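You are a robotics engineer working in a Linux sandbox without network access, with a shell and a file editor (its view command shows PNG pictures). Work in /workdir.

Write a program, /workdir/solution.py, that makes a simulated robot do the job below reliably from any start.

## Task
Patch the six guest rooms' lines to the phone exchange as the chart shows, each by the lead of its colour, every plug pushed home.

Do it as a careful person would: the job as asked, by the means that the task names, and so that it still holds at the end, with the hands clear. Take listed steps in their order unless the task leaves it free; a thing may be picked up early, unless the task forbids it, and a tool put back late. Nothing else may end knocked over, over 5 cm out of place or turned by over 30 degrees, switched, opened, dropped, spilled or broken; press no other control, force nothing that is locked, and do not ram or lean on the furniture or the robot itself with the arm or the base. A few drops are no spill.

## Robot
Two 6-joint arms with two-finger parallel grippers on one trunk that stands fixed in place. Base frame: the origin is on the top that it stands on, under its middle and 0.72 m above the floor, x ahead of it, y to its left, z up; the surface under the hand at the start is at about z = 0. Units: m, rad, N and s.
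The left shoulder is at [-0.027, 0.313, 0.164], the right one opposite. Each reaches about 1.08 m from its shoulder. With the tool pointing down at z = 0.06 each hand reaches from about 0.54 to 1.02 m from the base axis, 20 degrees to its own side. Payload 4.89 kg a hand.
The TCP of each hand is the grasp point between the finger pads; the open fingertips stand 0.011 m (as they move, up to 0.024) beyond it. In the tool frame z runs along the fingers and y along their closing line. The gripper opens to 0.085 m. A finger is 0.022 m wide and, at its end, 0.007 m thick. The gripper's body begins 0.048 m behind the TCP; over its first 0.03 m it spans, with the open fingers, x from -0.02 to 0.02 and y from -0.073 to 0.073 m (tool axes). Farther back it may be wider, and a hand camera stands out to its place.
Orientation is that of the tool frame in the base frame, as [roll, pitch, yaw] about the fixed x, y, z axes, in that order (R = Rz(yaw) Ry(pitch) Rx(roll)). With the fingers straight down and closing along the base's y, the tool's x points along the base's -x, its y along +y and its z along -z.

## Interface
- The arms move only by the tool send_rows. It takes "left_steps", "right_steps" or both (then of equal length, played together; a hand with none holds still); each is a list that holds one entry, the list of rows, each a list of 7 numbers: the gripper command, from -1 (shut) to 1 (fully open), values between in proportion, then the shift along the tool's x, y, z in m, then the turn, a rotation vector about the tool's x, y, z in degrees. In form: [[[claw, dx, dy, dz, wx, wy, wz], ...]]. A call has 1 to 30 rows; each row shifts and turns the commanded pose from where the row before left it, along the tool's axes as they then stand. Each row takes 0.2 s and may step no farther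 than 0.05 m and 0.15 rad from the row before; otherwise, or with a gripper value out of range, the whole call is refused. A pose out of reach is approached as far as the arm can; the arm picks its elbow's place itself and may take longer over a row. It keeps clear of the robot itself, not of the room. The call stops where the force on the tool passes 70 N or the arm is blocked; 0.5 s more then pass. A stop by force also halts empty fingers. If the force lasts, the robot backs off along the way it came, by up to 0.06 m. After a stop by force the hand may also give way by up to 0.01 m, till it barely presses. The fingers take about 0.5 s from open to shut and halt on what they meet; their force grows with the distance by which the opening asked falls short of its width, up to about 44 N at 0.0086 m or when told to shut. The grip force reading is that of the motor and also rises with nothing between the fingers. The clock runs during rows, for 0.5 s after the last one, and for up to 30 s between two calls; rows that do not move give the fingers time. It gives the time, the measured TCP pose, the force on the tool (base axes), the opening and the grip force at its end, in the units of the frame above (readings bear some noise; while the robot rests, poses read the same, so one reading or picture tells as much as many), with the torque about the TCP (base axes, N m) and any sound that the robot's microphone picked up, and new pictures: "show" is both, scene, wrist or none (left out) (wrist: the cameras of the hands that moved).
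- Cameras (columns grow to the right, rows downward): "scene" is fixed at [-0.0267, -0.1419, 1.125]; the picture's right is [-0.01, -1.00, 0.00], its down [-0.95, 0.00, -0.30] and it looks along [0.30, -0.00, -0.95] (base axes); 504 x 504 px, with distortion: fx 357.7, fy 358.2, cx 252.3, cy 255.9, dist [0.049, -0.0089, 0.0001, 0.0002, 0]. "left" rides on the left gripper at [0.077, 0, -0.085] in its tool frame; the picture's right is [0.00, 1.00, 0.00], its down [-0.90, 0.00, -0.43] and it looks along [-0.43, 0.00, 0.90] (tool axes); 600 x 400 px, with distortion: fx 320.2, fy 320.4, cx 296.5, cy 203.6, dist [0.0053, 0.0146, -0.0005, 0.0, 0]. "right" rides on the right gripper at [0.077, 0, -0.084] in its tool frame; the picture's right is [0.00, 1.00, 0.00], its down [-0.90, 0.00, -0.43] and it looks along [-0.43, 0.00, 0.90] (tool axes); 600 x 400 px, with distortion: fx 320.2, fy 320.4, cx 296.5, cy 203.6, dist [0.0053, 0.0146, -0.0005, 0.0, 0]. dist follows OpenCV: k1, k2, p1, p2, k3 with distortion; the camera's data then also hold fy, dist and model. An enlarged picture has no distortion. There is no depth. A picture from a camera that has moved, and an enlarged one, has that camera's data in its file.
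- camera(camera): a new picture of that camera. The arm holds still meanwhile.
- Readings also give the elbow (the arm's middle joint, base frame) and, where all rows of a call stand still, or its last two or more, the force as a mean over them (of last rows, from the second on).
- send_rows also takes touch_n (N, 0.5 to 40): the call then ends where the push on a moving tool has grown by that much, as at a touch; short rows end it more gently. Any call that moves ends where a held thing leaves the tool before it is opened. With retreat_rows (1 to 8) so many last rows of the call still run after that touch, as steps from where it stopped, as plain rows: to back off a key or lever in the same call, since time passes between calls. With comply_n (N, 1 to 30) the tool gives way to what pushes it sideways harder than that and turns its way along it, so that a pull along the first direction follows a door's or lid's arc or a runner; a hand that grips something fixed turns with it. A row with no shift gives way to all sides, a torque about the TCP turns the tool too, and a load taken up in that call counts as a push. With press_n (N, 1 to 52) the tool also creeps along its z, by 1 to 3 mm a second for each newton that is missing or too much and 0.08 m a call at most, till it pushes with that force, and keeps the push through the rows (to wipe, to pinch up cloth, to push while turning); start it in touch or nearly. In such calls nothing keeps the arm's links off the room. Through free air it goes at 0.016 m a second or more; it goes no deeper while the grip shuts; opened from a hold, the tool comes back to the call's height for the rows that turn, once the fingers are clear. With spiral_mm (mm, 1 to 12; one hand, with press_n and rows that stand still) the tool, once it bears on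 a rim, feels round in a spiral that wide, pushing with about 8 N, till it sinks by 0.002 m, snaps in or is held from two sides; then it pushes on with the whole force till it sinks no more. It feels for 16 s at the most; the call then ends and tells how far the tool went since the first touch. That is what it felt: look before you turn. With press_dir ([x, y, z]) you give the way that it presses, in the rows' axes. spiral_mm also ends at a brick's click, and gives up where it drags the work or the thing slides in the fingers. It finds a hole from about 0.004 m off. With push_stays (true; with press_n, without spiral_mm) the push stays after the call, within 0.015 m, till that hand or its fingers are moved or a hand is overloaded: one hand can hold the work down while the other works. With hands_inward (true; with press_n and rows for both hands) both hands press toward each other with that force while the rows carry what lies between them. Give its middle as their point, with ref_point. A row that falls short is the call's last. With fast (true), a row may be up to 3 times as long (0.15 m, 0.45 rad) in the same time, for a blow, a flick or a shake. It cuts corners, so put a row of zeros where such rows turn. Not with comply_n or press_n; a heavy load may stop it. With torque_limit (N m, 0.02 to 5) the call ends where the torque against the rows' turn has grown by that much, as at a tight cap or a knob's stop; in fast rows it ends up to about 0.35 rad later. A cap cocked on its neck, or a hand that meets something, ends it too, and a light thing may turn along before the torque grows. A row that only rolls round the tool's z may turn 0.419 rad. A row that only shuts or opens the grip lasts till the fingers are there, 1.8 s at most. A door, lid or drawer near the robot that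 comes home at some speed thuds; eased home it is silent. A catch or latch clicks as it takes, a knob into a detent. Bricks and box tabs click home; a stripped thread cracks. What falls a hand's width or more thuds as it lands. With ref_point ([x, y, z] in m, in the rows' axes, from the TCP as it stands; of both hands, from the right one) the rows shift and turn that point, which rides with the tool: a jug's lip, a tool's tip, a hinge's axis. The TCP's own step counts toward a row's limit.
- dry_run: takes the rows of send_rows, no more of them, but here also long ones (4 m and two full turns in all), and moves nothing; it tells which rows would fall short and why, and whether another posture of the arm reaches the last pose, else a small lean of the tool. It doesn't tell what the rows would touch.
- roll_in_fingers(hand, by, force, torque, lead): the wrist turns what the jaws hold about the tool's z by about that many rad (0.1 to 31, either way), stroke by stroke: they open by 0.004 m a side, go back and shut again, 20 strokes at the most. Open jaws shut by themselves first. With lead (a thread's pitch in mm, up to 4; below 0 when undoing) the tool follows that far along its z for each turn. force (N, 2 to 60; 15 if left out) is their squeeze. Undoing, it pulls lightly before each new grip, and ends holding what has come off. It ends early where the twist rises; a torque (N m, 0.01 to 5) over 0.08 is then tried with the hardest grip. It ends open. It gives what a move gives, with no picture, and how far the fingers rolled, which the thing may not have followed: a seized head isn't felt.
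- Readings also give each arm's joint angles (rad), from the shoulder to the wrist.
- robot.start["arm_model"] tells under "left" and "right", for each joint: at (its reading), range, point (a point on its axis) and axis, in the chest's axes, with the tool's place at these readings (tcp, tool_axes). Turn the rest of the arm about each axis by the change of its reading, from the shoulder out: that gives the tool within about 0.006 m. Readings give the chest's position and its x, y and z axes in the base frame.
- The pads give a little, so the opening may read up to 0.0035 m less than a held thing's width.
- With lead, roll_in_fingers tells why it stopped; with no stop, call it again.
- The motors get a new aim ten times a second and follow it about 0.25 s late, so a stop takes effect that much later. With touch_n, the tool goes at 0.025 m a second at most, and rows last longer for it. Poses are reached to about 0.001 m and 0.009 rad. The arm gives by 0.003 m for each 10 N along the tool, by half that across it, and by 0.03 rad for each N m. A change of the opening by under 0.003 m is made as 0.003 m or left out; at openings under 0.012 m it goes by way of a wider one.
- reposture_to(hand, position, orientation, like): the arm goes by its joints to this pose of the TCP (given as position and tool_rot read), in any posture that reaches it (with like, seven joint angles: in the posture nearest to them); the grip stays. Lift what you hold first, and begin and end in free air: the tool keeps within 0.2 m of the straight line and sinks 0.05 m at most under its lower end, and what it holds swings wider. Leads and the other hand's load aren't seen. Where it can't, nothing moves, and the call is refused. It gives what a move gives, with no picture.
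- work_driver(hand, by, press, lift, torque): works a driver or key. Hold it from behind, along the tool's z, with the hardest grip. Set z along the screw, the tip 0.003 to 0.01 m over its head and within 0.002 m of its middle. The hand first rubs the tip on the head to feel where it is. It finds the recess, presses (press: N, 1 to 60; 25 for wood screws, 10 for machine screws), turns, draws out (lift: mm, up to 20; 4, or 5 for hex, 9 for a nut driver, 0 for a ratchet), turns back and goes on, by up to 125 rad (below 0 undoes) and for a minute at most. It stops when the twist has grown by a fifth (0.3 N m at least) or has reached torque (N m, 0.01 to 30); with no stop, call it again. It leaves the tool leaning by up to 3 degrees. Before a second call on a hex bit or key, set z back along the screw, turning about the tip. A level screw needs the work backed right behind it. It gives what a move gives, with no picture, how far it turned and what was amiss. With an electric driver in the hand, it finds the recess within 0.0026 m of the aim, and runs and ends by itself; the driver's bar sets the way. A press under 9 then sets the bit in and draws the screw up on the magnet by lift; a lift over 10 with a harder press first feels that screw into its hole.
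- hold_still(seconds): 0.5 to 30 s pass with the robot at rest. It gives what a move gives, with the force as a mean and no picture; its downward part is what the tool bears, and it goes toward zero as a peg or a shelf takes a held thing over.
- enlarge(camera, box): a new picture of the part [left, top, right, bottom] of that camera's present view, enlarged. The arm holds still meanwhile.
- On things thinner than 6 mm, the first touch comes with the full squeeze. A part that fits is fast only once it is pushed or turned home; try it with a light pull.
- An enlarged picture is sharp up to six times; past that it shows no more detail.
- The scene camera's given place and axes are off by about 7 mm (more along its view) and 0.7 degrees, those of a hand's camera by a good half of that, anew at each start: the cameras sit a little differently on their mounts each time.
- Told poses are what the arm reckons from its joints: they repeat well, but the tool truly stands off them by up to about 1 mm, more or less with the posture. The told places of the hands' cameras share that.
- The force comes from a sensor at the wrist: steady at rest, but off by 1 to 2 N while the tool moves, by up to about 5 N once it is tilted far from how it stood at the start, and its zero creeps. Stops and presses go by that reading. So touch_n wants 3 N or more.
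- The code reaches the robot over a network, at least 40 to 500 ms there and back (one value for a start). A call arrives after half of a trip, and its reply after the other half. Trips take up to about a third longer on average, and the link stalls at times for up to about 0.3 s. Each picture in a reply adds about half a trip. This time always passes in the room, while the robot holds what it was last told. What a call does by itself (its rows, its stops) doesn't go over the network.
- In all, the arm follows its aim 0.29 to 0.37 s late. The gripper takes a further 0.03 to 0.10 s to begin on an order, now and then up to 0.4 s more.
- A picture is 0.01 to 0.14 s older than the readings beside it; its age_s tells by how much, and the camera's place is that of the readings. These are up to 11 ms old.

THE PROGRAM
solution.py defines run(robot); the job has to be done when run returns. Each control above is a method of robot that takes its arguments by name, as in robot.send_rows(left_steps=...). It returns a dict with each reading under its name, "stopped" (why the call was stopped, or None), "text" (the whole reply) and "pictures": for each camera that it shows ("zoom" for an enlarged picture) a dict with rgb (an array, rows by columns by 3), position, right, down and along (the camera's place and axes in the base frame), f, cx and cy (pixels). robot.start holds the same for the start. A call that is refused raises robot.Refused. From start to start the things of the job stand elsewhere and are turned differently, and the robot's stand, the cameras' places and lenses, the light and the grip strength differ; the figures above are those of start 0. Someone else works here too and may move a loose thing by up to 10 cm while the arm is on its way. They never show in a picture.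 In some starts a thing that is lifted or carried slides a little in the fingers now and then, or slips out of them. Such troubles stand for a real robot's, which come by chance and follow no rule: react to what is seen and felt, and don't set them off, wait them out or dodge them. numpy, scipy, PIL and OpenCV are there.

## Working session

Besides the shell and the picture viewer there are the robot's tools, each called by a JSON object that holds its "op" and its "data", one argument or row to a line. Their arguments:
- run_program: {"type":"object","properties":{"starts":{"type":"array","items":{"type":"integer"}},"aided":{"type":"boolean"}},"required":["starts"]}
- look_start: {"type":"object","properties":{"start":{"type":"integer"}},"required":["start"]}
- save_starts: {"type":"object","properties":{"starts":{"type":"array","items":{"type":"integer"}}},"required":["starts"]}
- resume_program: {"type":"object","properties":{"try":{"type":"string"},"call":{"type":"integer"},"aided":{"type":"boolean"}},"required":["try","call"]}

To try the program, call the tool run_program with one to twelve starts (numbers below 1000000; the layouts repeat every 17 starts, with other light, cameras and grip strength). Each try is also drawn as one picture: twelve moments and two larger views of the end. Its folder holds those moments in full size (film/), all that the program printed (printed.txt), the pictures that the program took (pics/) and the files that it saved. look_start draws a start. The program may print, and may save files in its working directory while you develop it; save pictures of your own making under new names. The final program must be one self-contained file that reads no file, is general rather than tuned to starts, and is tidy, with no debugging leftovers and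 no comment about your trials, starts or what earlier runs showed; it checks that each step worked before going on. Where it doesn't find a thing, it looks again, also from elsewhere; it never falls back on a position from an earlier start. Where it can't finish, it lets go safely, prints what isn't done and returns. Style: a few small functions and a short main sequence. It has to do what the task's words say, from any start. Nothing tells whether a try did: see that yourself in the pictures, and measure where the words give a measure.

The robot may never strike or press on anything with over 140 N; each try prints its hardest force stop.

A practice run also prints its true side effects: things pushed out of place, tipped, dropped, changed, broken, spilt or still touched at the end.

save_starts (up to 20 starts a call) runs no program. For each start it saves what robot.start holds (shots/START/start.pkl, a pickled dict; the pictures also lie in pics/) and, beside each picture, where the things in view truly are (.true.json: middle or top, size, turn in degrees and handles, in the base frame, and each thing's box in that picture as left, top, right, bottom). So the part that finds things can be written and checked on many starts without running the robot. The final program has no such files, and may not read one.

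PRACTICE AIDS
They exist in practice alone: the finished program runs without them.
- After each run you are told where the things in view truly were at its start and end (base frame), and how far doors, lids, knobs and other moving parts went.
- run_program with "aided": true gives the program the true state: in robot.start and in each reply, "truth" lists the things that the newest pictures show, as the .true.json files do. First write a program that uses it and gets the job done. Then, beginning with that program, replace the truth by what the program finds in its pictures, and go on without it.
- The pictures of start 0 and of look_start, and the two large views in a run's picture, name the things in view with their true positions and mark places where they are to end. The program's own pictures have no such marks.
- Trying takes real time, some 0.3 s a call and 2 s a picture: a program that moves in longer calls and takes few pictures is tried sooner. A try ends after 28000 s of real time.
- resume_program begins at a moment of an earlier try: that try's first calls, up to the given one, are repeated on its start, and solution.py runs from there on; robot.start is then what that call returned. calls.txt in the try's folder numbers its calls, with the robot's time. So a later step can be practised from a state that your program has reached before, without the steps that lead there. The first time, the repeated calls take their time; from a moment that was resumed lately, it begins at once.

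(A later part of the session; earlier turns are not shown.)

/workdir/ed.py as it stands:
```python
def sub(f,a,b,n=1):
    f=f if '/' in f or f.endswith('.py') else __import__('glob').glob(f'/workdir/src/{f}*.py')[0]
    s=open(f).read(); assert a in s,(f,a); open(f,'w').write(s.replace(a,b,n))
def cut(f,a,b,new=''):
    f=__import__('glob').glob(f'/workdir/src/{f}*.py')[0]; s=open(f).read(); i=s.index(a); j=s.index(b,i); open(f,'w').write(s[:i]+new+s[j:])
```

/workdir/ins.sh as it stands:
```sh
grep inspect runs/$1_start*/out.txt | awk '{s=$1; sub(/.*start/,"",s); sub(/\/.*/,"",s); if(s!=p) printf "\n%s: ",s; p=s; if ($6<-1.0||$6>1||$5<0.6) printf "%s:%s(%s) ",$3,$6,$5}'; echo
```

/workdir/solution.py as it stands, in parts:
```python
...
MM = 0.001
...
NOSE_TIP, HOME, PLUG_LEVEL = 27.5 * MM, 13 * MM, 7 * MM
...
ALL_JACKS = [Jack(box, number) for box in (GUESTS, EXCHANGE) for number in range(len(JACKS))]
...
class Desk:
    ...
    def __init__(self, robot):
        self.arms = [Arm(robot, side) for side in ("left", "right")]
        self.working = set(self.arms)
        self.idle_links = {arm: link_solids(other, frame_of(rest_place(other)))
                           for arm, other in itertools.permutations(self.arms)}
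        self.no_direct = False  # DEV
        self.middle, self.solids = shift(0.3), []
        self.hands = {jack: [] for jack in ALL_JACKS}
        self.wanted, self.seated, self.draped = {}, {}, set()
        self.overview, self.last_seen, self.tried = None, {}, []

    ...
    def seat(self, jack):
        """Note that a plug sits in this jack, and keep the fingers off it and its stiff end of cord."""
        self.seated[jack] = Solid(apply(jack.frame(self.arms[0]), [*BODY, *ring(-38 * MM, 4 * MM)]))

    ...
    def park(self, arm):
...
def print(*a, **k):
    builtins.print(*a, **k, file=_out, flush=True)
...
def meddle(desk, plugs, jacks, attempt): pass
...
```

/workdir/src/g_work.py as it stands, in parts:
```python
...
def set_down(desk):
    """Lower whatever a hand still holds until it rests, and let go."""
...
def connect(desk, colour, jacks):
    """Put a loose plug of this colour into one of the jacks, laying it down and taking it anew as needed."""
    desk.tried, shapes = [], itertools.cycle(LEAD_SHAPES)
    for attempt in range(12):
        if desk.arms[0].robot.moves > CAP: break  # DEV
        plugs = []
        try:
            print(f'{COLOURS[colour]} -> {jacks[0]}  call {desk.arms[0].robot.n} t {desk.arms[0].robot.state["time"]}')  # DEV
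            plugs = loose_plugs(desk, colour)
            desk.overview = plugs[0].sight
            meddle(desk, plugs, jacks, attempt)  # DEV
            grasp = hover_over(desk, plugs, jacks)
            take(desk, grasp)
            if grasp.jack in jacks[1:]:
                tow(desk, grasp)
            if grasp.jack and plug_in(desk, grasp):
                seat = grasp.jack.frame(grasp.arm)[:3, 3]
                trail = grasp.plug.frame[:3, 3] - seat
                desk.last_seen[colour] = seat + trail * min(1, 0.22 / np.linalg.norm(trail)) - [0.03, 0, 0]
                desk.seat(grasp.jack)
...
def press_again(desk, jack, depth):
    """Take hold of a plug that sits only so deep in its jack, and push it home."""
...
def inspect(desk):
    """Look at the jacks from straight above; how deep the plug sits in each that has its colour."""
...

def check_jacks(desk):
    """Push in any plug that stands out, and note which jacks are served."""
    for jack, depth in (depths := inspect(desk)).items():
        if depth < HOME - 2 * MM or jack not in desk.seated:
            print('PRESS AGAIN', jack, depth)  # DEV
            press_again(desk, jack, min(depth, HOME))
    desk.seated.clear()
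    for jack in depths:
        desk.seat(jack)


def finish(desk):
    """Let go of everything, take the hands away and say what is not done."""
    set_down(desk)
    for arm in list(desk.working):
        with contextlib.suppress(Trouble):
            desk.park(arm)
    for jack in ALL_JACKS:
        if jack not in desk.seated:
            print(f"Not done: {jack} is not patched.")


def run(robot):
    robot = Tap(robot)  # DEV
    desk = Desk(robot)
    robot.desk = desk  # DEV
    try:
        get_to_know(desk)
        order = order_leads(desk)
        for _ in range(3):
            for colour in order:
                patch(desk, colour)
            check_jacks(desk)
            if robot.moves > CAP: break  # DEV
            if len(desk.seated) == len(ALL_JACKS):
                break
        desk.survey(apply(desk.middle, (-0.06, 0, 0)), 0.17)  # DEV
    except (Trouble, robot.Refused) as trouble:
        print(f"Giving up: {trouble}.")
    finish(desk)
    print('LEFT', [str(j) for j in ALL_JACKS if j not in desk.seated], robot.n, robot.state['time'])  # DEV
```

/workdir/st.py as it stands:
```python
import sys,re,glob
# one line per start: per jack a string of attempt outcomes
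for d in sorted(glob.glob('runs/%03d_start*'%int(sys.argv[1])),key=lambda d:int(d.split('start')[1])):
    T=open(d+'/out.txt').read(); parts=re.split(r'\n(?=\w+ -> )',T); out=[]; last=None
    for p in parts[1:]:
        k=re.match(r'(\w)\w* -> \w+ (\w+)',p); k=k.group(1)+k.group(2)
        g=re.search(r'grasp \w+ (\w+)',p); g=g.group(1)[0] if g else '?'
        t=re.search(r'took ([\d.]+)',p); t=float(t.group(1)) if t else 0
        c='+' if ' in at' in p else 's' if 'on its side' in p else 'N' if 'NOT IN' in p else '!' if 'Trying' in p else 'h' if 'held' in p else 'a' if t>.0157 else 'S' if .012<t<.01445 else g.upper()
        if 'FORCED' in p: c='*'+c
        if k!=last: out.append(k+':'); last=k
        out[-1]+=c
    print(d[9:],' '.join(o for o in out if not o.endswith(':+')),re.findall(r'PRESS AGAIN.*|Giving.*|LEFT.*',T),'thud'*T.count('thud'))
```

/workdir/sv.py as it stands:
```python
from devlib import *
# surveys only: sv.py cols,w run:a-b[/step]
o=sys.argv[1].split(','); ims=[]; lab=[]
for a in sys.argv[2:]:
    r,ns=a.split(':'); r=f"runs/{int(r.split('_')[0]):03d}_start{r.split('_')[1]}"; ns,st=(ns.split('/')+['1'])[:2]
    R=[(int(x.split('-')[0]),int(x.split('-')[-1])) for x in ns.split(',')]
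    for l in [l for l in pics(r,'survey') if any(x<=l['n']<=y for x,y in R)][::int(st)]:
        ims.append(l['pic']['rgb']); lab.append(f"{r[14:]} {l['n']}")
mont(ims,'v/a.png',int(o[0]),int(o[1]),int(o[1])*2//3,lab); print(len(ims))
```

{"op": "run_program", "data": {
  "starts": [96,130,147,164,181,198,119,120,122,124,131,133]
}}

```text
start 96: the program ran to its end; ended at 1169 s after 658 calls; force stops 0; side effects: none; picture: runs/032_start96/film.png
truly, at the start (base frame, m): red patch lead middle [0.253, -0.238, 0.003]; red phone plug middle [0.374, -0.211, 0.007], turned -81.0 degrees; red phone plug middle [0.379, -0.245, 0.007], turned -81.0 degrees; yellow phone plug middle [0.403, 0.569, 0.007], turned -84.0 degrees; yellow phone plug middle [0.407, 0.535, 0.007], turned -84.0 degrees; green patch lead middle [0.042, -0.121, 0.003]; green phone plug middle [0.167, -0.107, 0.007], turned -91.0 degrees; green phone plug middle [0.166, -0.141, 0.007], turned -91.0 degrees; blue patch lead middle [0.311, 0.488, 0.004]; blue phone plug middle [0.438, 0.5, 0.007], turned -88.0 degrees; blue phone plug middle [0.433, 0.466, 0.007], turned -90.0 degrees; white patch lead middle [0.16, -0.286, 0.003]; white phone plug middle [0.284, -0.264, 0.007], turned -87.0 degrees; white phone plug middle [0.285, -0.298, 0.007], turned -87.0 degrees; purple patch lead middle [0.287, 0.425, 0.003]; purple phone plug middle [0.412, 0.418, 0.007], turned -97.0 degrees
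truly, at the end (base frame, m): red patch lead middle [0.108, 0.222, 0.026]; red phone plug middle [0.194, 0.087, 0.03], turned -91.0 degrees; red phone plug middle [0.195, 0.357, 0.03], turned -90.0 degrees; yellow patch lead middle [0.083, 0.226, 0.012]; yellow phone plug middle [0.195, 0.321, 0.03], turned -90.0 degrees; yellow phone plug middle [0.194, 0.123, 0.03], turned -90.0 degrees; green patch lead middle [0.11, 0.128, 0.02]; green phone plug middle [0.194, -0.021, 0.03], turned -91.0 degrees; green phone plug middle [0.194, 0.285, 0.03], turned -90.0 degrees; blue patch lead middle [0.084, 0.155, 0.011]; blue phone plug middle [0.195, 0.249, 0.03], turned -90.0 degrees; blue phone plug middle [0.194, 0.051, 0.03], turned -90.0 degrees; white patch lead middle [0.106, 0.076, 0.024]; white phone plug middle [0.194, -0.057, 0.03], turned -91.0 degrees; white phone plug middle [0.194, 0.213, 0.031], turned -90.0 degrees; purple patch lead middle [0.092, 0.097, 0.012]

start 130: the program ran to its end; ended at 1040 s after 661 calls; force stops 0; side effects: none; picture: runs/032_start130/film.png
truly, at the start (base frame, m): red patch lead middle [0.253, -0.238, 0.003]; red phone plug middle [0.374, -0.211, 0.007], turned -81.0 degrees; red phone plug middle [0.379, -0.245, 0.007], turned -81.0 degrees; yellow patch lead middle [0.281, 0.539, 0.003]; yellow phone plug middle [0.403, 0.569, 0.007], turned -84.0 degrees; yellow phone plug middle [0.407, 0.535, 0.007], turned -84.0 degrees; green patch lead middle [0.042, -0.121, 0.003]; green phone plug middle [0.167, -0.107, 0.007], turned -91.0 degrees; green phone plug middle [0.166, -0.141, 0.007], turned -91.0 degrees; blue patch lead middle [0.311, 0.488, 0.004]; blue phone plug middle [0.438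, 0.5, 0.007], turned -88.0 degrees; blue phone plug middle [0.433, 0.466, 0.007], turned -90.0 degrees; white patch lead middle [0.16, -0.286, 0.003]; white phone plug middle [0.284, -0.264, 0.007], turned -87.0 degrees; white phone plug middle [0.285, -0.298, 0.007], turned -87.0 degrees; purple patch lead middle [0.287, 0.425, 0.003]
truly, at the end (base frame, m): red patch lead middle [0.108, 0.222, 0.026]; red phone plug middle [0.194, 0.087, 0.03], turned -90.0 degrees; red phone plug middle [0.195, 0.357, 0.03], turned -90.0 degrees; yellow patch lead middle [0.083, 0.226, 0.013]; yellow phone plug middle [0.195, 0.321, 0.03], turned -90.0 degrees; yellow phone plug middle [0.194, 0.123, 0.03], turned -90.0 degrees; green patch lead middle [0.11, 0.128, 0.021]; green phone plug middle [0.194, -0.021, 0.03], turned -91.0 degrees; green phone plug middle [0.195, 0.285, 0.03], turned -90.0 degrees; blue patch lead middle [0.084, 0.155, 0.011]; blue phone plug middle [0.194, 0.249, 0.03], turned -89.0 degrees; blue phone plug middle [0.194, 0.051, 0.03], turned -90.0 degrees; white patch lead middle [0.106, 0.076, 0.024]; white phone plug middle [0.194, -0.057, 0.03], turned -91.0 degrees; white phone plug middle [0.194, 0.213, 0.03], turned -90.0 degrees; purple patch lead middle [0.093, 0.095, 0.012]

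start 147: the program ran to its end; ended at 1135 s after 668 calls; force stops 0; side effects: none; picture: runs/032_start147/film.png
truly, at the start (base frame, m): red patch lead middle [0.253, -0.238, 0.003]; red phone plug middle [0.374, -0.211, 0.007], turned -81.0 degrees; red phone plug middle [0.379, -0.245, 0.007], turned -81.0 degrees; yellow patch lead middle [0.281, 0.539, 0.003]; yellow phone plug middle [0.403, 0.569, 0.007], turned -84.0 degrees; yellow phone plug middle [0.407, 0.535, 0.007], turned -84.0 degrees; green patch lead middle [0.042, -0.121, 0.003]; green phone plug middle [0.167, -0.107, 0.007], turned -91.0 degrees; green phone plug middle [0.166, -0.141, 0.007], turned -91.0 degrees; blue patch lead middle [0.311, 0.488, 0.004]; blue phone plug middle [0.438, 0.5, 0.007], turned -88.0 degrees; blue phone plug middle [0.433, 0.466, 0.007], turned -90.0 degrees; white patch lead middle [0.16, -0.286, 0.003]; white phone plug middle [0.284, -0.264, 0.007], turned -87.0 degrees; white phone plug middle [0.285, -0.298, 0.007], turned -87.0 degrees; purple patch lead middle [0.287, 0.425, 0.003]
truly, at the end (base frame, m): red patch lead middle [0.105, 0.221, 0.028]; red phone plug middle [0.194, 0.087, 0.03], turned -91.0 degrees; red phone plug middle [0.195, 0.357, 0.03], turned -90.0 degrees; yellow patch lead middle [0.083, 0.226, 0.013]; yellow phone plug middle [0.195, 0.321, 0.03], turned -90.0 degrees; yellow phone plug middle [0.194, 0.123, 0.03], turned -90.0 degrees; green patch lead middle [0.109, 0.128, 0.021]; green phone plug middle [0.194, -0.021, 0.03], turned -91.0 degrees; green phone plug middle [0.194, 0.285, 0.03], turned -89.0 degrees; blue patch lead middle [0.084, 0.155, 0.011]; blue phone plug middle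 [0.195, 0.249, 0.03], turned -90.0 degrees; blue phone plug middle [0.194, 0.051, 0.03], turned -90.0 degrees; white patch lead middle [0.106, 0.075, 0.024]; white phone plug middle [0.194, -0.057, 0.03], turned -90.0 degrees; white phone plug middle [0.194, 0.213, 0.03], turned -90.0 degrees; purple patch lead middle [0.093, 0.095, 0.012]

start 164: the program ran to its end; ended at 1170 s after 660 calls; force stops 0; side effects: none; picture: runs/032_start164/film.png
truly, at the start (base frame, m): red patch lead middle [0.253, -0.238, 0.003]; red phone plug middle [0.374, -0.211, 0.007], turned -81.0 degrees; red phone plug middle [0.379, -0.245, 0.007], turned -81.0 degrees; yellow patch lead middle [0.281, 0.539, 0.003]; yellow phone plug middle [0.403, 0.569, 0.007], turned -84.0 degrees; yellow phone plug middle [0.407, 0.535, 0.007], turned -84.0 degrees; green patch lead middle [0.042, -0.121, 0.003]; green phone plug middle [0.167, -0.107, 0.007], turned -91.0 degrees; green phone plug middle [0.166, -0.141, 0.007], turned -91.0 degrees; blue patch lead middle [0.311, 0.488, 0.004]; blue phone plug middle [0.438, 0.5, 0.007], turned -88.0 degrees; blue phone plug middle [0.433, 0.466, 0.007], turned -90.0 degrees; white patch lead middle [0.16, -0.286, 0.003]; white phone plug middle [0.284, -0.264, 0.007], turned -87.0 degrees; white phone plug middle [0.285, -0.298, 0.007], turned -87.0 degrees; purple patch lead middle [0.287, 0.425, 0.003]
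truly, at the end (base frame, m): red patch lead middle [0.104, 0.218, 0.033]; red phone plug middle [0.194, 0.087, 0.03], turned -91.0 degrees; red phone plug middle [0.195, 0.357, 0.03], turned -90.0 degrees; yellow patch lead middle [0.083, 0.225, 0.013]; yellow phone plug middle [0.195, 0.321, 0.03], turned -90.0 degrees; yellow phone plug middle [0.194, 0.123, 0.03], turned -90.0 degrees; green patch lead middle [0.109, 0.129, 0.021]; green phone plug middle [0.194, -0.021, 0.03], turned -91.0 degrees; green phone plug middle [0.194, 0.285, 0.03], turned -90.0 degrees; blue patch lead middle [0.084, 0.155, 0.011]; blue phone plug middle [0.194, 0.249, 0.03], turned -90.0 degrees; blue phone plug middle [0.194, 0.051, 0.03], turned -90.0 degrees; white patch lead middle [0.107, 0.075, 0.024]; white phone plug middle [0.194, -0.057, 0.03], turned -91.0 degrees; white phone plug middle [0.194, 0.213, 0.03], turned -90.0 degrees; purple patch lead middle [0.093, 0.095, 0.012]

start 181: the program ran to its end; ended at 1067 s after 660 calls; force stops 0; side effects: none; picture: runs/032_start181/film.png
truly, at the start (base frame, m): red patch lead middle [0.253, -0.238, 0.003]; red phone plug middle [0.374, -0.211, 0.007], turned -81.0 degrees; red phone plug middle [0.379, -0.245, 0.007], turned -81.0 degrees; yellow patch lead middle [0.281, 0.539, 0.003]; yellow phone plug middle [0.403, 0.569, 0.007], turned -84.0 degrees; yellow phone plug middle [0.407, 0.535, 0.007], turned -84.0 degrees; green patch lead middle [0.042, -0.121, 0.003]; green phone plug middle [0.167, -0.107, 0.007], turned -91.0 degrees; green phone plug middle [0.166, -0.141, 0.007], turned -91.0 degrees; blue patch lead middle [0.311, 0.488, 0.004]; blue phone plug middle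 [0.438, 0.5, 0.007], turned -88.0 degrees; blue phone plug middle [0.433, 0.466, 0.007], turned -90.0 degrees; white patch lead middle [0.16, -0.286, 0.003]; white phone plug middle [0.284, -0.264, 0.007], turned -87.0 degrees; white phone plug middle [0.285, -0.298, 0.007], turned -87.0 degrees; purple patch lead middle [0.287, 0.425, 0.003]
truly, at the end (base frame, m): red patch lead middle [0.101, 0.213, 0.022]; red phone plug middle [0.194, 0.087, 0.03], turned -90.0 degrees; red phone plug middle [0.195, 0.357, 0.03], turned -90.0 degrees; yellow patch lead middle [0.083, 0.225, 0.012]; yellow phone plug middle [0.194, 0.321, 0.03], turned -90.0 degrees; yellow phone plug middle [0.194, 0.123, 0.03], turned -89.0 degrees; green patch lead middle [0.123, 0.133, 0.025]; green phone plug middle [0.194, -0.021, 0.03], turned -91.0 degrees; green phone plug middle [0.195, 0.285, 0.03], turned -90.0 degrees; blue patch lead middle [0.085, 0.156, 0.011]; blue phone plug middle [0.195, 0.249, 0.03], turned -90.0 degrees; blue phone plug middle [0.194, 0.051, 0.03], turned -90.0 degrees; white patch lead middle [0.107, 0.075, 0.022]; white phone plug middle [0.194, -0.057, 0.03], turned -90.0 degrees; white phone plug middle [0.194, 0.213, 0.03], turned -90.0 degrees; purple patch lead middle [0.092, 0.091, 0.013]

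start 198: the program ran to its end; ended at 952 s after 659 calls; force stops 0; side effects: none; picture: runs/032_start198/film.png
truly, at the start (base frame, m): red patch lead middle [0.253, -0.238, 0.003]; red phone plug middle [0.374, -0.211, 0.007], turned -81.0 degrees; red phone plug middle [0.379, -0.245, 0.007], turned -81.0 degrees; yellow patch lead middle [0.281, 0.539, 0.003]; yellow phone plug middle [0.403, 0.569, 0.007], turned -84.0 degrees; yellow phone plug middle [0.407, 0.535, 0.007], turned -84.0 degrees; green patch lead middle [0.042, -0.121, 0.003]; green phone plug middle [0.167, -0.107, 0.007], turned -91.0 degrees; green phone plug middle [0.166, -0.141, 0.007], turned -91.0 degrees; blue patch lead middle [0.311, 0.488, 0.004]; blue phone plug middle [0.438, 0.5, 0.007], turned -88.0 degrees; blue phone plug middle [0.433, 0.466, 0.007], turned -90.0 degrees; white patch lead middle [0.16, -0.286, 0.003]; white phone plug middle [0.284, -0.264, 0.007], turned -87.0 degrees; white phone plug middle [0.285, -0.298, 0.007], turned -87.0 degrees; purple patch lead middle [0.287, 0.425, 0.003]
truly, at the end (base frame, m): red patch lead middle [0.11, 0.222, 0.024]; red phone plug middle [0.194, 0.087, 0.03], turned -90.0 degrees; red phone plug middle [0.195, 0.357, 0.03], turned -90.0 degrees; yellow patch lead middle [0.083, 0.226, 0.012]; yellow phone plug middle [0.195, 0.321, 0.03], turned -90.0 degrees; yellow phone plug middle [0.194, 0.123, 0.03], turned -90.0 degrees; green patch lead middle [0.111, 0.128, 0.02]; green phone plug middle [0.194, -0.021, 0.03], turned -90.0 degrees; green phone plug middle [0.195, 0.285, 0.03], turned -90.0 degrees; blue patch lead middle [0.085, 0.155, 0.01]; blue phone plug middle [0.195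, 0.249, 0.03], turned -90.0 degrees; blue phone plug middle [0.194, 0.051, 0.03], turned -90.0 degrees; white patch lead middle [0.107, 0.075, 0.024]; white phone plug middle [0.194, -0.057, 0.03], turned -90.0 degrees; white phone plug middle [0.194, 0.213, 0.03], turned -90.0 degrees; purple patch lead middle [0.093, 0.096, 0.012]

start 119: the program ran to its end; ended at 1096 s after 584 calls; force stops 0; side effects: none; picture: runs/032_start119/film.png
truly, at the start (base frame, m): red patch lead middle [0.367, -0.47, 0.003]; red phone plug middle [0.491, -0.456, 0.007], turned -94.0 degrees; red phone plug middle [0.489, -0.49, 0.007], turned -94.0 degrees; yellow patch lead middle [0.204, 0.278, 0.003]; yellow phone plug middle [0.317, 0.334, 0.007], turned -72.0 degrees; yellow phone plug middle [0.328, 0.301, 0.007], turned -72.0 degrees; green patch lead middle [0.234, -0.487, 0.003]; green phone plug middle [0.343, -0.423, 0.007], turned -72.0 degrees; green phone plug middle [0.356, -0.455, 0.007], turned -67.0 degrees; blue patch lead middle [0.371, 0.197, 0.003]; blue phone plug middle [0.475, 0.264, 0.007], turned -58.0 degrees; blue phone plug middle [0.493, 0.235, 0.007], turned -58.0 degrees; white patch lead middle [0.22, -0.561, 0.004]; white phone plug middle [0.338, -0.614, 0.007], turned -122.0 degrees; white phone plug middle [0.314, -0.639, 0.007], turned -116.0 degrees; purple patch lead middle [0.186, 0.111, 0.003]
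truly, at the end (base frame, m): red patch lead middle [0.206, -0.078, 0.023]; red phone plug middle [0.294, -0.213, 0.03], turned -91.0 degrees; red phone plug middle [0.294, 0.057, 0.03], turned -90.0 degrees; yellow patch lead middle [0.196, -0.078, 0.014]; yellow phone plug middle [0.294, -0.177, 0.03], turned -90.0 degrees; yellow phone plug middle [0.294, 0.021, 0.03], turned -90.0 degrees; green patch lead middle [0.231, -0.167, 0.025]; green phone plug middle [0.294, -0.015, 0.03], turned -90.0 degrees; green phone plug middle [0.294, -0.321, 0.03], turned -91.0 degrees; blue patch lead middle [0.196, -0.15, 0.012]; blue phone plug middle [0.294, -0.249, 0.03], turned -90.0 degrees; blue phone plug middle [0.294, -0.051, 0.03], turned -90.0 degrees; white patch lead middle [0.2, -0.222, 0.019]; white phone plug middle [0.294, -0.357, 0.03], turned -91.0 degrees; white phone plug middle [0.294, -0.087, 0.03], turned -89.0 degrees; purple patch lead middle [0.203, -0.215, 0.017]

start 120: the program ran to its end; ended at 1155 s after 637 calls; force stops 0; side effects: none; picture: runs/032_start120/film.png
truly, at the start (base frame, m): red patch lead middle [0.341, -0.225, 0.003]; red phone plug middle [0.465, -0.242, 0.007], turned -105.0 degrees; red phone plug middle [0.456, -0.274, 0.007], turned -105.0 degrees; yellow patch lead middle [0.385, 0.519, 0.007]; yellow phone plug middle [0.509, 0.521, 0.007], turned -95.0 degrees; yellow phone plug middle [0.505, 0.487, 0.007], turned -95.0 degrees; green patch lead middle [0.36, -0.156, 0.003]; green phone plug middle [0.481, -0.121, 0.007], turned -82.0 degrees; green phone plug middle [0.486, -0.155, 0.007], turned -82.0 degrees; blue patch lead middle [0.295, 0.534, 0.003]; blue phone plug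 middle [0.421, 0.519, 0.007], turned -100.0 degrees; blue phone plug middle [0.411, 0.491, 0.007], turned -100.0 degrees; white patch lead middle [0.189, -0.312, 0.003]; white phone plug middle [0.311, -0.342, 0.007], turned -112.0 degrees; white phone plug middle [0.299, -0.374, 0.007], turned -112.0 degrees; purple patch lead middle [0.283, 0.461, 0.003]
truly, at the end (base frame, m): red patch lead middle [0.211, 0.172, 0.023]; red phone plug middle [0.294, 0.037, 0.03], turned -91.0 degrees; red phone plug middle [0.295, 0.307, 0.03], turned -90.0 degrees; yellow patch lead middle [0.203, 0.168, 0.015]; yellow phone plug middle [0.294, 0.073, 0.03], turned -90.0 degrees; yellow phone plug middle [0.294, 0.271, 0.03], turned -89.0 degrees; green patch lead middle [0.204, 0.082, 0.017]; green phone plug middle [0.294, -0.071, 0.03], turned -91.0 degrees; green phone plug middle [0.295, 0.235, 0.03], turned -90.0 degrees; blue patch lead middle [0.196, 0.102, 0.019]; blue phone plug middle [0.294, 0.001, 0.03], turned -91.0 degrees; blue phone plug middle [0.294, 0.199, 0.03], turned -89.0 degrees; white patch lead middle [0.208, 0.028, 0.024]; white phone plug middle [0.294, -0.107, 0.03], turned -90.0 degrees; white phone plug middle [0.294, 0.163, 0.03], turned -90.0 degrees; purple patch lead middle [0.202, 0.057, 0.024]

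start 122: the program ran to its end; ended at 1066 s after 548 calls; force stops 0; side effects: none; picture: runs/032_start122/film.png
truly, at the start (base frame, m): red patch lead middle [0.218, -0.208, 0.003]; red phone plug middle [0.344, -0.206, 0.007], turned -97.0 degrees; red phone plug middle [0.34, -0.24, 0.007], turned -97.0 degrees; yellow patch lead middle [0.182, 0.61, 0.003]; green patch lead middle [0.257, -0.092, 0.003]; green phone plug middle [0.378, -0.126, 0.007], turned -114.0 degrees; green phone plug middle [0.364, -0.158, 0.007], turned -114.0 degrees; blue patch lead middle [0.4, 0.409, 0.003]; blue phone plug middle [0.522, 0.438, 0.007], turned -84.0 degrees; blue phone plug middle [0.526, 0.405, 0.007], turned -84.0 degrees; white patch lead middle [0.372, -0.269, 0.003]; white phone plug middle [0.497, -0.254, 0.007], turned -91.0 degrees; white phone plug middle [0.496, -0.288, 0.007], turned -91.0 degrees; purple patch lead middle [0.258, 0.524, 0.003]; purple phone plug middle [0.37, 0.468, 0.007], turned -124.0 degrees; purple phone plug middle [0.351, 0.441, 0.007], turned -123.0 degrees
truly, at the end (base frame, m): red patch lead middle [0.203, 0.218, 0.024]; red phone plug middle [0.294, 0.087, 0.03], turned -91.0 degrees; red phone plug middle [0.295, 0.357, 0.03], turned -90.0 degrees; yellow patch lead middle [0.197, 0.215, 0.011]; yellow phone plug middle [0.295, 0.123, 0.03], turned -90.0 degrees; yellow phone plug middle [0.295, 0.321, 0.03], turned -89.0 degrees; green patch lead middle [0.233, 0.134, 0.024]; green phone plug middle [0.295, 0.285, 0.03], turned -90.0 degrees; green phone plug middle [0.294, -0.021, 0.03], turned -91.0 degrees; blue patch lead middle [0.197, 0.168, 0.025]; blue phone plug middle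 [0.294, 0.051, 0.03], turned -91.0 degrees; blue phone plug middle [0.295, 0.249, 0.03], turned -90.0 degrees; white patch lead middle [0.21, 0.078, 0.021]; white phone plug middle [0.294, -0.057, 0.03], turned -91.0 degrees; white phone plug middle [0.295, 0.213, 0.03], turned -90.0 degrees; purple patch lead middle [0.189, 0.098, 0.011]

start 124: the program ran to its end; ended at 1164 s after 585 calls; force stops 0; side effects: none; picture: runs/032_start124/film.png
truly, at the start (base frame, m): red patch lead middle [0.365, -0.203, 0.007]; red phone plug middle [0.489, -0.202, 0.007], turned -96.0 degrees; red phone plug middle [0.485, -0.236, 0.007], turned -96.0 degrees; yellow patch lead middle [0.411, 0.509, 0.009]; yellow phone plug middle [0.532, 0.474, 0.007], turned -115.0 degrees; yellow phone plug middle [0.518, 0.443, 0.007], turned -115.0 degrees; green patch lead middle [0.241, -0.17, 0.003]; green phone plug middle [0.372, -0.139, 0.007], turned -80.0 degrees; green phone plug middle [0.354, -0.175, 0.007], turned -74.0 degrees; blue patch lead middle [0.293, 0.475, 0.004]; blue phone plug middle [0.403, 0.538, 0.007], turned -68.0 degrees; blue phone plug middle [0.415, 0.505, 0.007], turned -67.0 degrees; white phone plug middle [0.3, -0.278, 0.007], turned -98.0 degrees; white phone plug middle [0.305, -0.313, 0.007], turned -105.0 degrees; purple patch lead middle [0.392, 0.437, 0.003]; purple phone plug middle [0.5, 0.373, 0.007], turned -129.0 degrees
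truly, at the end (base frame, m): red patch lead middle [0.218, 0.221, 0.027]; red phone plug middle [0.295, 0.357, 0.03], turned 90.0 degrees; red phone plug middle [0.294, 0.087, 0.03], turned -91.0 degrees; yellow patch lead middle [0.196, 0.223, 0.013]; yellow phone plug middle [0.294, 0.123, 0.03], turned -90.0 degrees; yellow phone plug middle [0.295, 0.321, 0.03], turned -89.0 degrees; green patch lead middle [0.239, 0.13, 0.041]; green phone plug middle [0.295, 0.285, 0.03], turned -90.0 degrees; green phone plug middle [0.294, -0.021, 0.03], turned -91.0 degrees; blue patch lead middle [0.195, 0.151, 0.017]; blue phone plug middle [0.294, 0.051, 0.03], turned -90.0 degrees; blue phone plug middle [0.294, 0.249, 0.03], turned -89.0 degrees; white patch lead middle [0.233, 0.096, 0.031]; white phone plug middle [0.294, -0.057, 0.03], turned -91.0 degrees; white phone plug middle [0.295, 0.213, 0.03], turned -90.0 degrees; purple patch lead middle [0.19, 0.099, 0.012]

start 131: the program ran to its end; ended at 1070 s after 667 calls; force stops 0; side effects: none; picture: runs/032_start131/film.png
truly, at the start (base frame, m): red patch lead middle [0.343, -0.278, 0.003]; red phone plug middle [0.453, -0.213, 0.007], turned -70.0 degrees; red phone plug middle [0.462, -0.247, 0.007], turned -63.0 degrees; yellow patch lead middle [0.433, 0.529, 0.003]; yellow phone plug middle [0.52, 0.494, 0.007], turned -69.0 degrees; yellow phone plug middle [0.532, 0.462, 0.007], turned -69.0 degrees; green patch lead middle [0.373, -0.102, 0.003]; green phone plug middle [0.496, -0.067, 0.007], turned -92.0 degrees; green phone plug middle [0.495, -0.101, 0.007], turned -92.0 degrees; blue patch lead middle [0.171, 0.558, 0.003]; blue phone plug middle [0.296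, 0.544, 0.007], turned -104.0 degrees; blue phone plug middle [0.288, 0.511, 0.007], turned -104.0 degrees; white patch lead middle [0.257, -0.322, 0.004]; white phone plug middle [0.374, -0.276, 0.007], turned -77.0 degrees; white phone plug middle [0.381, -0.301, 0.007], turned -73.0 degrees; purple patch lead middle [0.328, 0.483, 0.003]
truly, at the end (base frame, m): red patch lead middle [0.205, 0.218, 0.02]; red phone plug middle [0.294, 0.087, 0.03], turned -91.0 degrees; red phone plug middle [0.295, 0.357, 0.03], turned -89.0 degrees; yellow patch lead middle [0.214, 0.216, 0.021]; yellow phone plug middle [0.294, 0.32, 0.03], turned -89.0 degrees; yellow phone plug middle [0.294, 0.123, 0.03], turned 90.0 degrees; green patch lead middle [0.231, 0.132, 0.019]; green phone plug middle [0.294, 0.285, 0.03], turned -89.0 degrees; green phone plug middle [0.294, -0.021, 0.03], turned -91.0 degrees; blue patch lead middle [0.207, 0.145, 0.019]; blue phone plug middle [0.294, 0.051, 0.03], turned -90.0 degrees; blue phone plug middle [0.294, 0.249, 0.03], turned -89.0 degrees; white patch lead middle [0.192, 0.08, 0.017]; white phone plug middle [0.294, 0.213, 0.029], turned -90.0 degrees; white phone plug middle [0.294, -0.057, 0.03], turned -91.0 degrees; purple patch lead middle [0.194, 0.086, 0.023]

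start 133: the program ran to its end; ended at 1105 s after 603 calls; force stops 0; side effects: none; picture: runs/032_start133/film.png
truly, at the start (base frame, m): red patch lead middle [0.35, -0.543, 0.003]; red phone plug middle [0.472, -0.521, 0.007], turned -83.0 degrees; red phone plug middle [0.476, -0.555, 0.007], turned -83.0 degrees; yellow patch lead middle [0.251, 0.279, 0.003]; yellow phone plug middle [0.374, 0.303, 0.007], turned -87.0 degrees; yellow phone plug middle [0.376, 0.269, 0.007], turned -87.0 degrees; green patch lead middle [0.357, -0.424, 0.003]; green phone plug middle [0.483, -0.421, 0.007], turned -96.0 degrees; green phone plug middle [0.479, -0.455, 0.007], turned -96.0 degrees; blue patch lead middle [0.354, 0.248, 0.003]; blue phone plug middle [0.475, 0.268, 0.007], turned -124.0 degrees; blue phone plug middle [0.456, 0.24, 0.007], turned -124.0 degrees; white patch lead middle [0.152, -0.654, 0.003]; white phone plug middle [0.258, -0.586, 0.007], turned -65.0 degrees; white phone plug middle [0.272, -0.617, 0.007], turned -65.0 degrees; purple patch lead middle [0.297, 0.146, 0.003]
truly, at the end (base frame, m): red patch lead middle [0.208, -0.08, 0.021]; red phone plug middle [0.294, -0.213, 0.03], turned -91.0 degrees; red phone plug middle [0.294, 0.057, 0.03], turned -90.0 degrees; yellow patch lead middle [0.197, -0.078, 0.012]; yellow phone plug middle [0.294, -0.177, 0.03], turned -91.0 degrees; yellow phone plug middle [0.294, 0.021, 0.03], turned -89.0 degrees; green patch lead middle [0.23, -0.165, 0.023]; green phone plug middle [0.294, -0.015, 0.03], turned -90.0 degrees; green phone plug middle [0.294, -0.32, 0.03], turned -92.0 degrees; blue patch lead middle [0.202, -0.165, 0.017]; blue phone plug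 middle [0.294, -0.249, 0.03], turned -91.0 degrees; blue phone plug middle [0.294, -0.051, 0.03], turned -90.0 degrees; white patch lead middle [0.211, -0.221, 0.02]; white phone plug middle [0.294, -0.357, 0.03], turned -91.0 degrees; white phone plug middle [0.294, -0.087, 0.03], turned -90.0 degrees; purple patch lead middle [0.189, -0.203, 0.011]
```

```bash
cd /workdir && cp -r src src_v11 && python3 st.py 32 && sh ins.sh 032 && python3 lg.py 32_124 32_131 32_120 32_133 32_96
```

```text
start96 b114:++ y112:++ ['LEFT [] 658 1168.3'] 
start119 r111:R+ g113:C+ ['LEFT [] 584 1095.8'] 
start120 pD:S+ yA:C+ b114:C+ g113:C+ ['LEFT [] 637 1154.5'] 
start122  ['LEFT [] 548 1065.9'] 
start124 yA:R+ ['LEFT [] 585 1164.0'] 
start130 b114:++ y112:++ ['LEFT [] 661 1039.9'] 
start131 yA:a+ p116:C+ w115:!!!+ ['LEFT [] 667 1069.8'] 
start133 g113:!+ ['LEFT [] 603 1104.6'] 
start147 b114:++ y112:++ ['LEFT [] 668 1134.5'] 
start164 b114:++ y112:++ ['LEFT [] 660 1169.8'] 
start181 b114:++ y112:++ ['LEFT [] 660 1066.5'] 
start198 b114:++ y112:++ ['LEFT [] 659 951.6'] 

119: 
120: 
122: F:-1.6(0.79) 
124: 115:-1.1(0.8) 
130: 115:-1.4(0.82) 
131: 
133: 
147: 
164: 
181: F:-1.2(0.77) 
198: F:-1.1(0.76) 
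96: 115:-1.1(0.82) 
== runs/032_start124
yellow>A@321 | left relay 0.69 [129 368 10] [19 38 0] 0.026000000000000002 | took 0.0147 25.2 | lay 0.7 0 [153 281 7] -21
LEFT [] 585 1164.0
== runs/032_start131
yellow>A@264 | left relay 0.80 [170 321 11] [-55 11 -20] 0.02 | took 0.0165 24.8 | lay 1.5 0 [226 360 7] -21 TIPPED
purple>116@304 | left cord 0.65 [98 317 3] [-11 0 0] 0.018000000000000002 | took 0.0033 25.0 | lay 3.9 0 [54 304 7] -21
white>115@545 | right direct 0.73 [-88 -120 7] [43 0 0] 0.026000000000000002 | !! 566 touch | T: something is in the way of the fingers.
white>115@567 | right direct 0.72 [-89 -122 7] [41 7 -0] 0.026000000000000002 | !! 576 touch | T: something is in the way of the fingers.
white>115@577 | left cord 0.69 [-103 -136 3] [39 0 0] 0.018000000000000002 | took 0.0073 24.2 | !! 617 touch | T: the lead caught or slipped on the way.
LEFT [] 667 1069.8
== runs/032_start120
purple>D@249 | right relay 0.88 [-26 246 10] [49 -38 0] 0.02 | took 0.014 25.7 | lay 2.0 0 [66 352 7] 49 TIPPED
yellow>A@343 | left cord 0.00 [31 381 3] [23 0 0] 0.018000000000000002 | took 0.0027 25.7 | lay 0.5 0 [44 485 7] 63
blue>114@383 | left cord 0.63 [60 396 3] [-11 0 0] 0.018000000000000002 | took 0.0027 26.6 | lay 0.3 0 [93 319 7] -41
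green>113@472 | right cord 0.90 [-22 -265 3] [9 0 0] 0.018000000000000002 | took 0.0032 25.4 | lay 0.9 0 [179 -274 7] -1
LEFT [] 637 1154.5
== runs/032_start133
green>113@409 | left cord 0.00 [-141 -144 3] [-34 0 0] 0.018000000000000002 | took 0.0032 28.8 | !! 431 touch | !! 435 touch | T: the lead did not come up in the fingers.
LEFT [] 603 1104.6
== runs/032_start96
LEFT [] 658 1168.3
```

```bash
cd /workdir && python3 sv.py 3,600 32_124:575-600 32_131:657-680 32_96:648-670 && python3 lg.py 32_131 -a | tail -12 | cut -c1-330
```

```text
6
purple>D@344 | left direct 0.87 [-10 259 9] [31 15 -10] 0.02 | took 0.0152 24.8 | held 0.58 x -0.2 z 1.6 pitch 0.7 gap 0.0152 | in at 0.0 0.0
blue>114@368 | left direct 0.87 [-26 365 7] [-13 7 0] 0.02 | took 0.0147 25.5 | held 0.43 x -0.1 z -0.5 pitch 0.6 gap 0.0147 | in at 0.0 0.0
blue>C@399 | left direct 0.91 [13 363 7] [49 0 0] 0.026000000000000002 | took 0.0147 24.7 | held 0.92 x 0.8 z 0.8 pitch -1.9 gap 0.0147 | in at 0.0 0.0
green>E@423 | right direct 0.93 [182 -251 7] [-2 0 0] 0.02 | took 0.0152 24.7 | held 0.84 x -0.3 z -0.4 pitch -0.9 gap 0.0147 | in at 0.0 0.0
green>113@448 | right direct 0.95 [-42 -262 7] [-54 0 0] 0.026000000000000002 | took 0.0147 24.8 | held 0.41 x -0.3 z 0.2 pitch -3.1 gap 0.0147 | in at 0.0 0.0
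red>B@474 | right direct 0.94 [140 -366 7] [21 0 0] 0.02 | took 0.0152 24.6 | held 0.93 x -0.6 z -0.3 pitch 0.3 gap 0.0152 | in at 0.0 0.0
red>111@498 | right direct 0.94 [50 -359 7] [-47 0 0] 0.026000000000000002 | took 0.0147 24.8 | held 0.54 x 0.1 z -0.7 pitch -1.7 gap 0.0147 | in at 0.0 0.0
white>F@522 | right direct 0.93 [64 -444 7] [-19 0 0] 0.026000000000000002 | took 0.0152 24.5 | held 0.83 x -1.8 z -0.6 pitch -4.0 gap 0.0147 | in at 0.0 0.0
white>115@545 | right direct 0.73 [-88 -120 7] [43 0 0] 0.026000000000000002 | !! 566 touch | T: something is in the way of the fingers.
white>115@567 | right direct 0.72 [-89 -122 7] [41 7 -0] 0.026000000000000002 | !! 576 touch | T: something is in the way of the fingers.
white>115@577 | left cord 0.69 [-103 -136 3] [39 0 0] 0.018000000000000002 | took 0.0073 24.2 | !! 617 touch | T: the lead caught or slipped on the way.
white>115@622 | right direct 0.84 [-91 -101 7] [60 0 0] 0.026000000000000002 | took 0.0152 25.2 | held 0.24 x -5.3 z 2.2 pitch -0.0 gap 0.0147 | in at 0.0 0.0 | LEFT [] 667 1069.8
```

View /workdir/v/a.png

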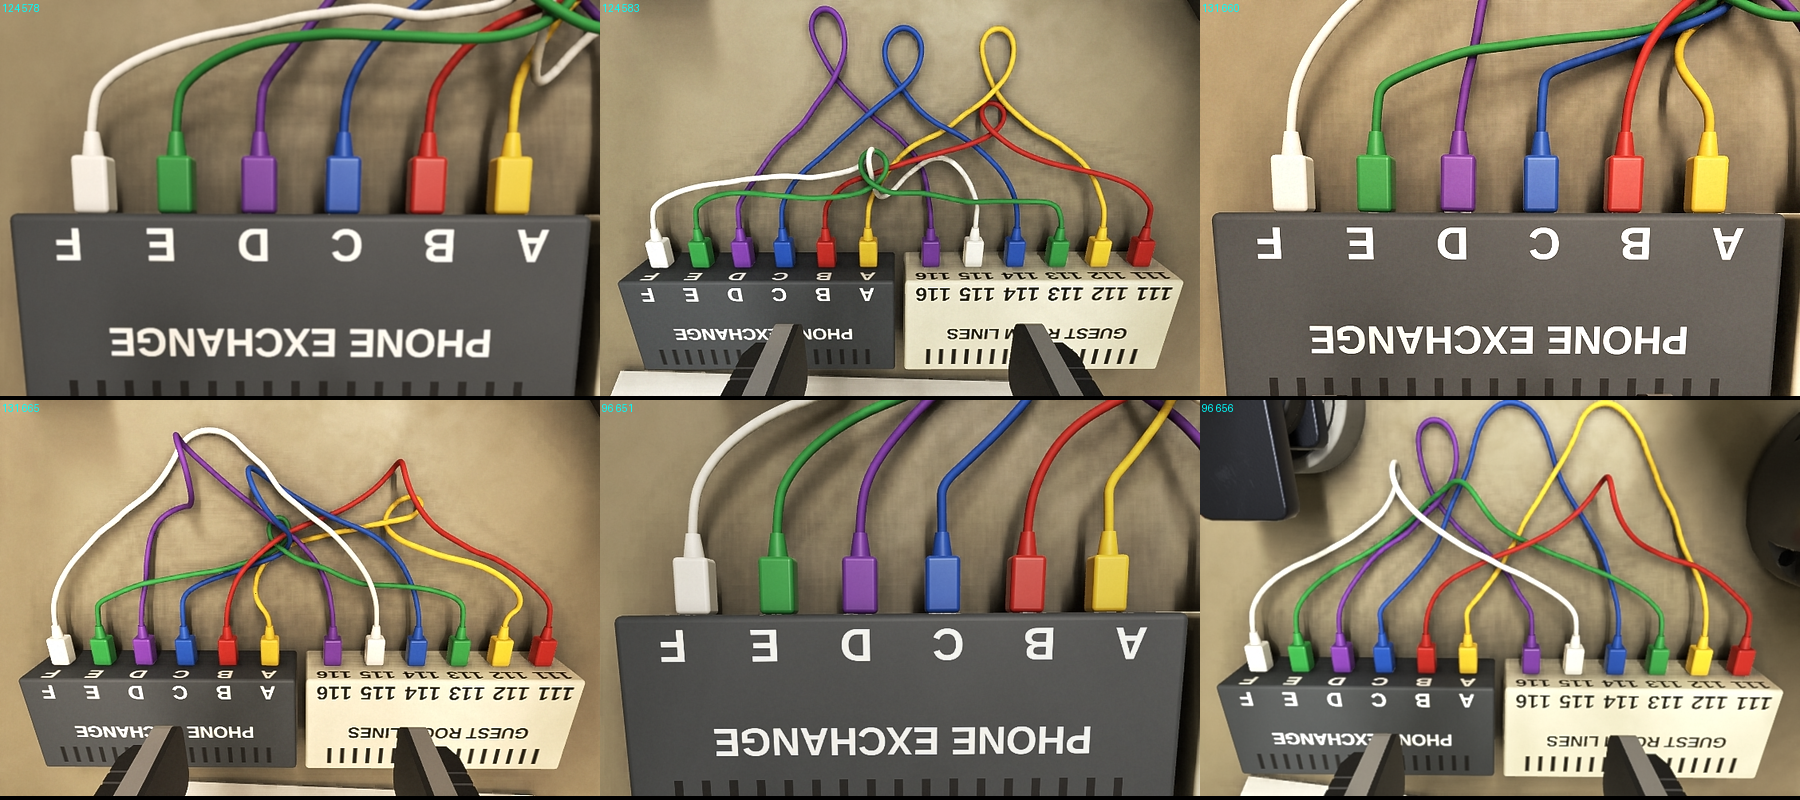

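```bash
cd /workdir && cat > /tmp/e.py <<'EOF'
from ed import *
cut('g_', 'def check_jacks(desk):', 'def run(robot):', '''def check_jacks(desk):
    """Push in any plug that stands out, and note which jacks are served."""
    depths = inspect(desk)
    doubtful = [jack for jack in depths if depths[jack] < HOME - 2 * MM or jack not in desk.seated]
    for jack in doubtful:
        print('PRESS AGAIN', jack, depths[jack])  # DEV
        press_again(desk, jack, min(depths[jack], HOME))
    if doubtful:
        depths = inspect(desk)
    desk.seated.clear()
    desk.standing_out = [jack for jack in depths if depths[jack] < HOME - 3.5 * MM]
    for jack in depths:
        desk.seat(jack)


def not_done(desk):
    return [jack for jack in ALL_JACKS if jack not in desk.seated or jack in desk.standing_out]


def finish(desk):
    """Let go of everything, take the hands away and say what is not done."""
    set_down(desk)
    for arm in list(desk.working):
        with contextlib.suppress(Trouble):
            desk.park(arm)
    for jack in not_done(desk):
        print(f"Not done: no plug is home in {jack}.")


''')
sub('g_', "            if len(desk.seated) == len(ALL_JACKS):\n", "            if not not_done(desk):\n")
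sub('f_', "self.wanted, self.seated, self.draped = {}, {}, set()", "self.wanted, self.seated, self.standing_out, self.draped = {}, {}, [], set()")
sub('g_', "    for attempt in range(12):\n", "    for _ in range(12):\n")
sub('g_', "            meddle(desk, plugs, jacks, attempt)  # DEV\n", "")
EOF
PYTHONPATH=. python3 /tmp/e.py
sed -i 's/not_done/open_jacks/g' src/g_work.py
cat > fin.sh <<'EOF'
cd /workdir; cat src/[a-z]_*.py | grep -v '# DEV$' > solution.py; python3 names.py
EOF
sh fin.sh; wc solution.py; python3 -m pyflakes solution.py; python3 -m pycodestyle --max-line-length=120 solution.py | head; awk 'length>120{print FILENAME": "FNR": "length": "$0}' solution.py; grep -n "DEV\|print(" solution.py
```

```text
 1577  9386 75901 solution.py
solution.py: 215: 127:                 misses = [apart(frame_of(place), self.frame) + abs(wrap(place[3] - yaw_of(self.frame))) * MM for place in path]
solution.py: 507: 129:         cores, rims = (cv2.morphologyEx(np.uint8(labels == CARTON), cv2.MORPH_OPEN, self.disc(width)) for width in (0.02, 0.004))
solution.py: 639: 123:         down, across = (np.linalg.norm(sample(slope, pixels).reshape(-1, *x.shape, 3).mean(2), axis=2) for slope in slopes)
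solution.py: 873: 121:                     found.append((40 * hidden.mean() + 8 * rank + number + 2 * self.tries_near(frame, 0.04), arm, place))
solution.py: 1002: 129:     inward = {jack: desk.local(jack.frame(desk.arms[0])[:3, 3])[1] * np.sign(ys[colour]) for jack, colour in desk.wanted.items()}
solution.py: 1004: 152:     return sorted(range(len(COLOURS)), key=lambda colour: (ys[colour] * first_side < 0, abs(ys[colour]) > BOX_SPACING, breaks[colour], abs(ys[colour])))
solution.py: 1114: 122:         if len(near) > (10 if grasp.by_cord else 20) or any(np.allclose(grasp.frame, frame, atol=0.01) for frame in near):
solution.py: 1165: 123:     sight.plugs += [plug for plug in desk.overview.plugs if all(apart(plug.frame, other.frame) > 0.012 for other in shown)]
solution.py: 1168: 121:     return [plug for plug in near if plug.is_clear] or [Plug(aimed.colour, aimed.frame, aimed.score * bool(near), sight)]
solution.py: 1178: 133:         if grasp.arm is before.arm and apart(grasp.frame, before.frame) < 0.03 and np.allclose(grasp.frame, before.frame, atol=0.25):
solution.py: 1208: 123:     return arm.go(*np.linspace(start, place, 9), step=5 * MM, touch_n=GENTLE) or apart(arm.frame, frame_of(place)) < 4 * MM
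solution.py: 1410: 135:         if grip[2, 2] > 0.955 and desk.room(arm, jack.frame(arm) @ grip, FLAT) > 0.5 * MM and arm.can_reach(*jack.approach(arm, grip)):
1489:            print(f"Trying the {COLOURS[colour]} lead again: {trouble}.")
1561:        print(f"Not done: no plug is home in {jack}.")
1576:        print(f"Giving up: {trouble}.")
python3.13: No module named pyflakes
python3.13: No module named pycodestyle
```

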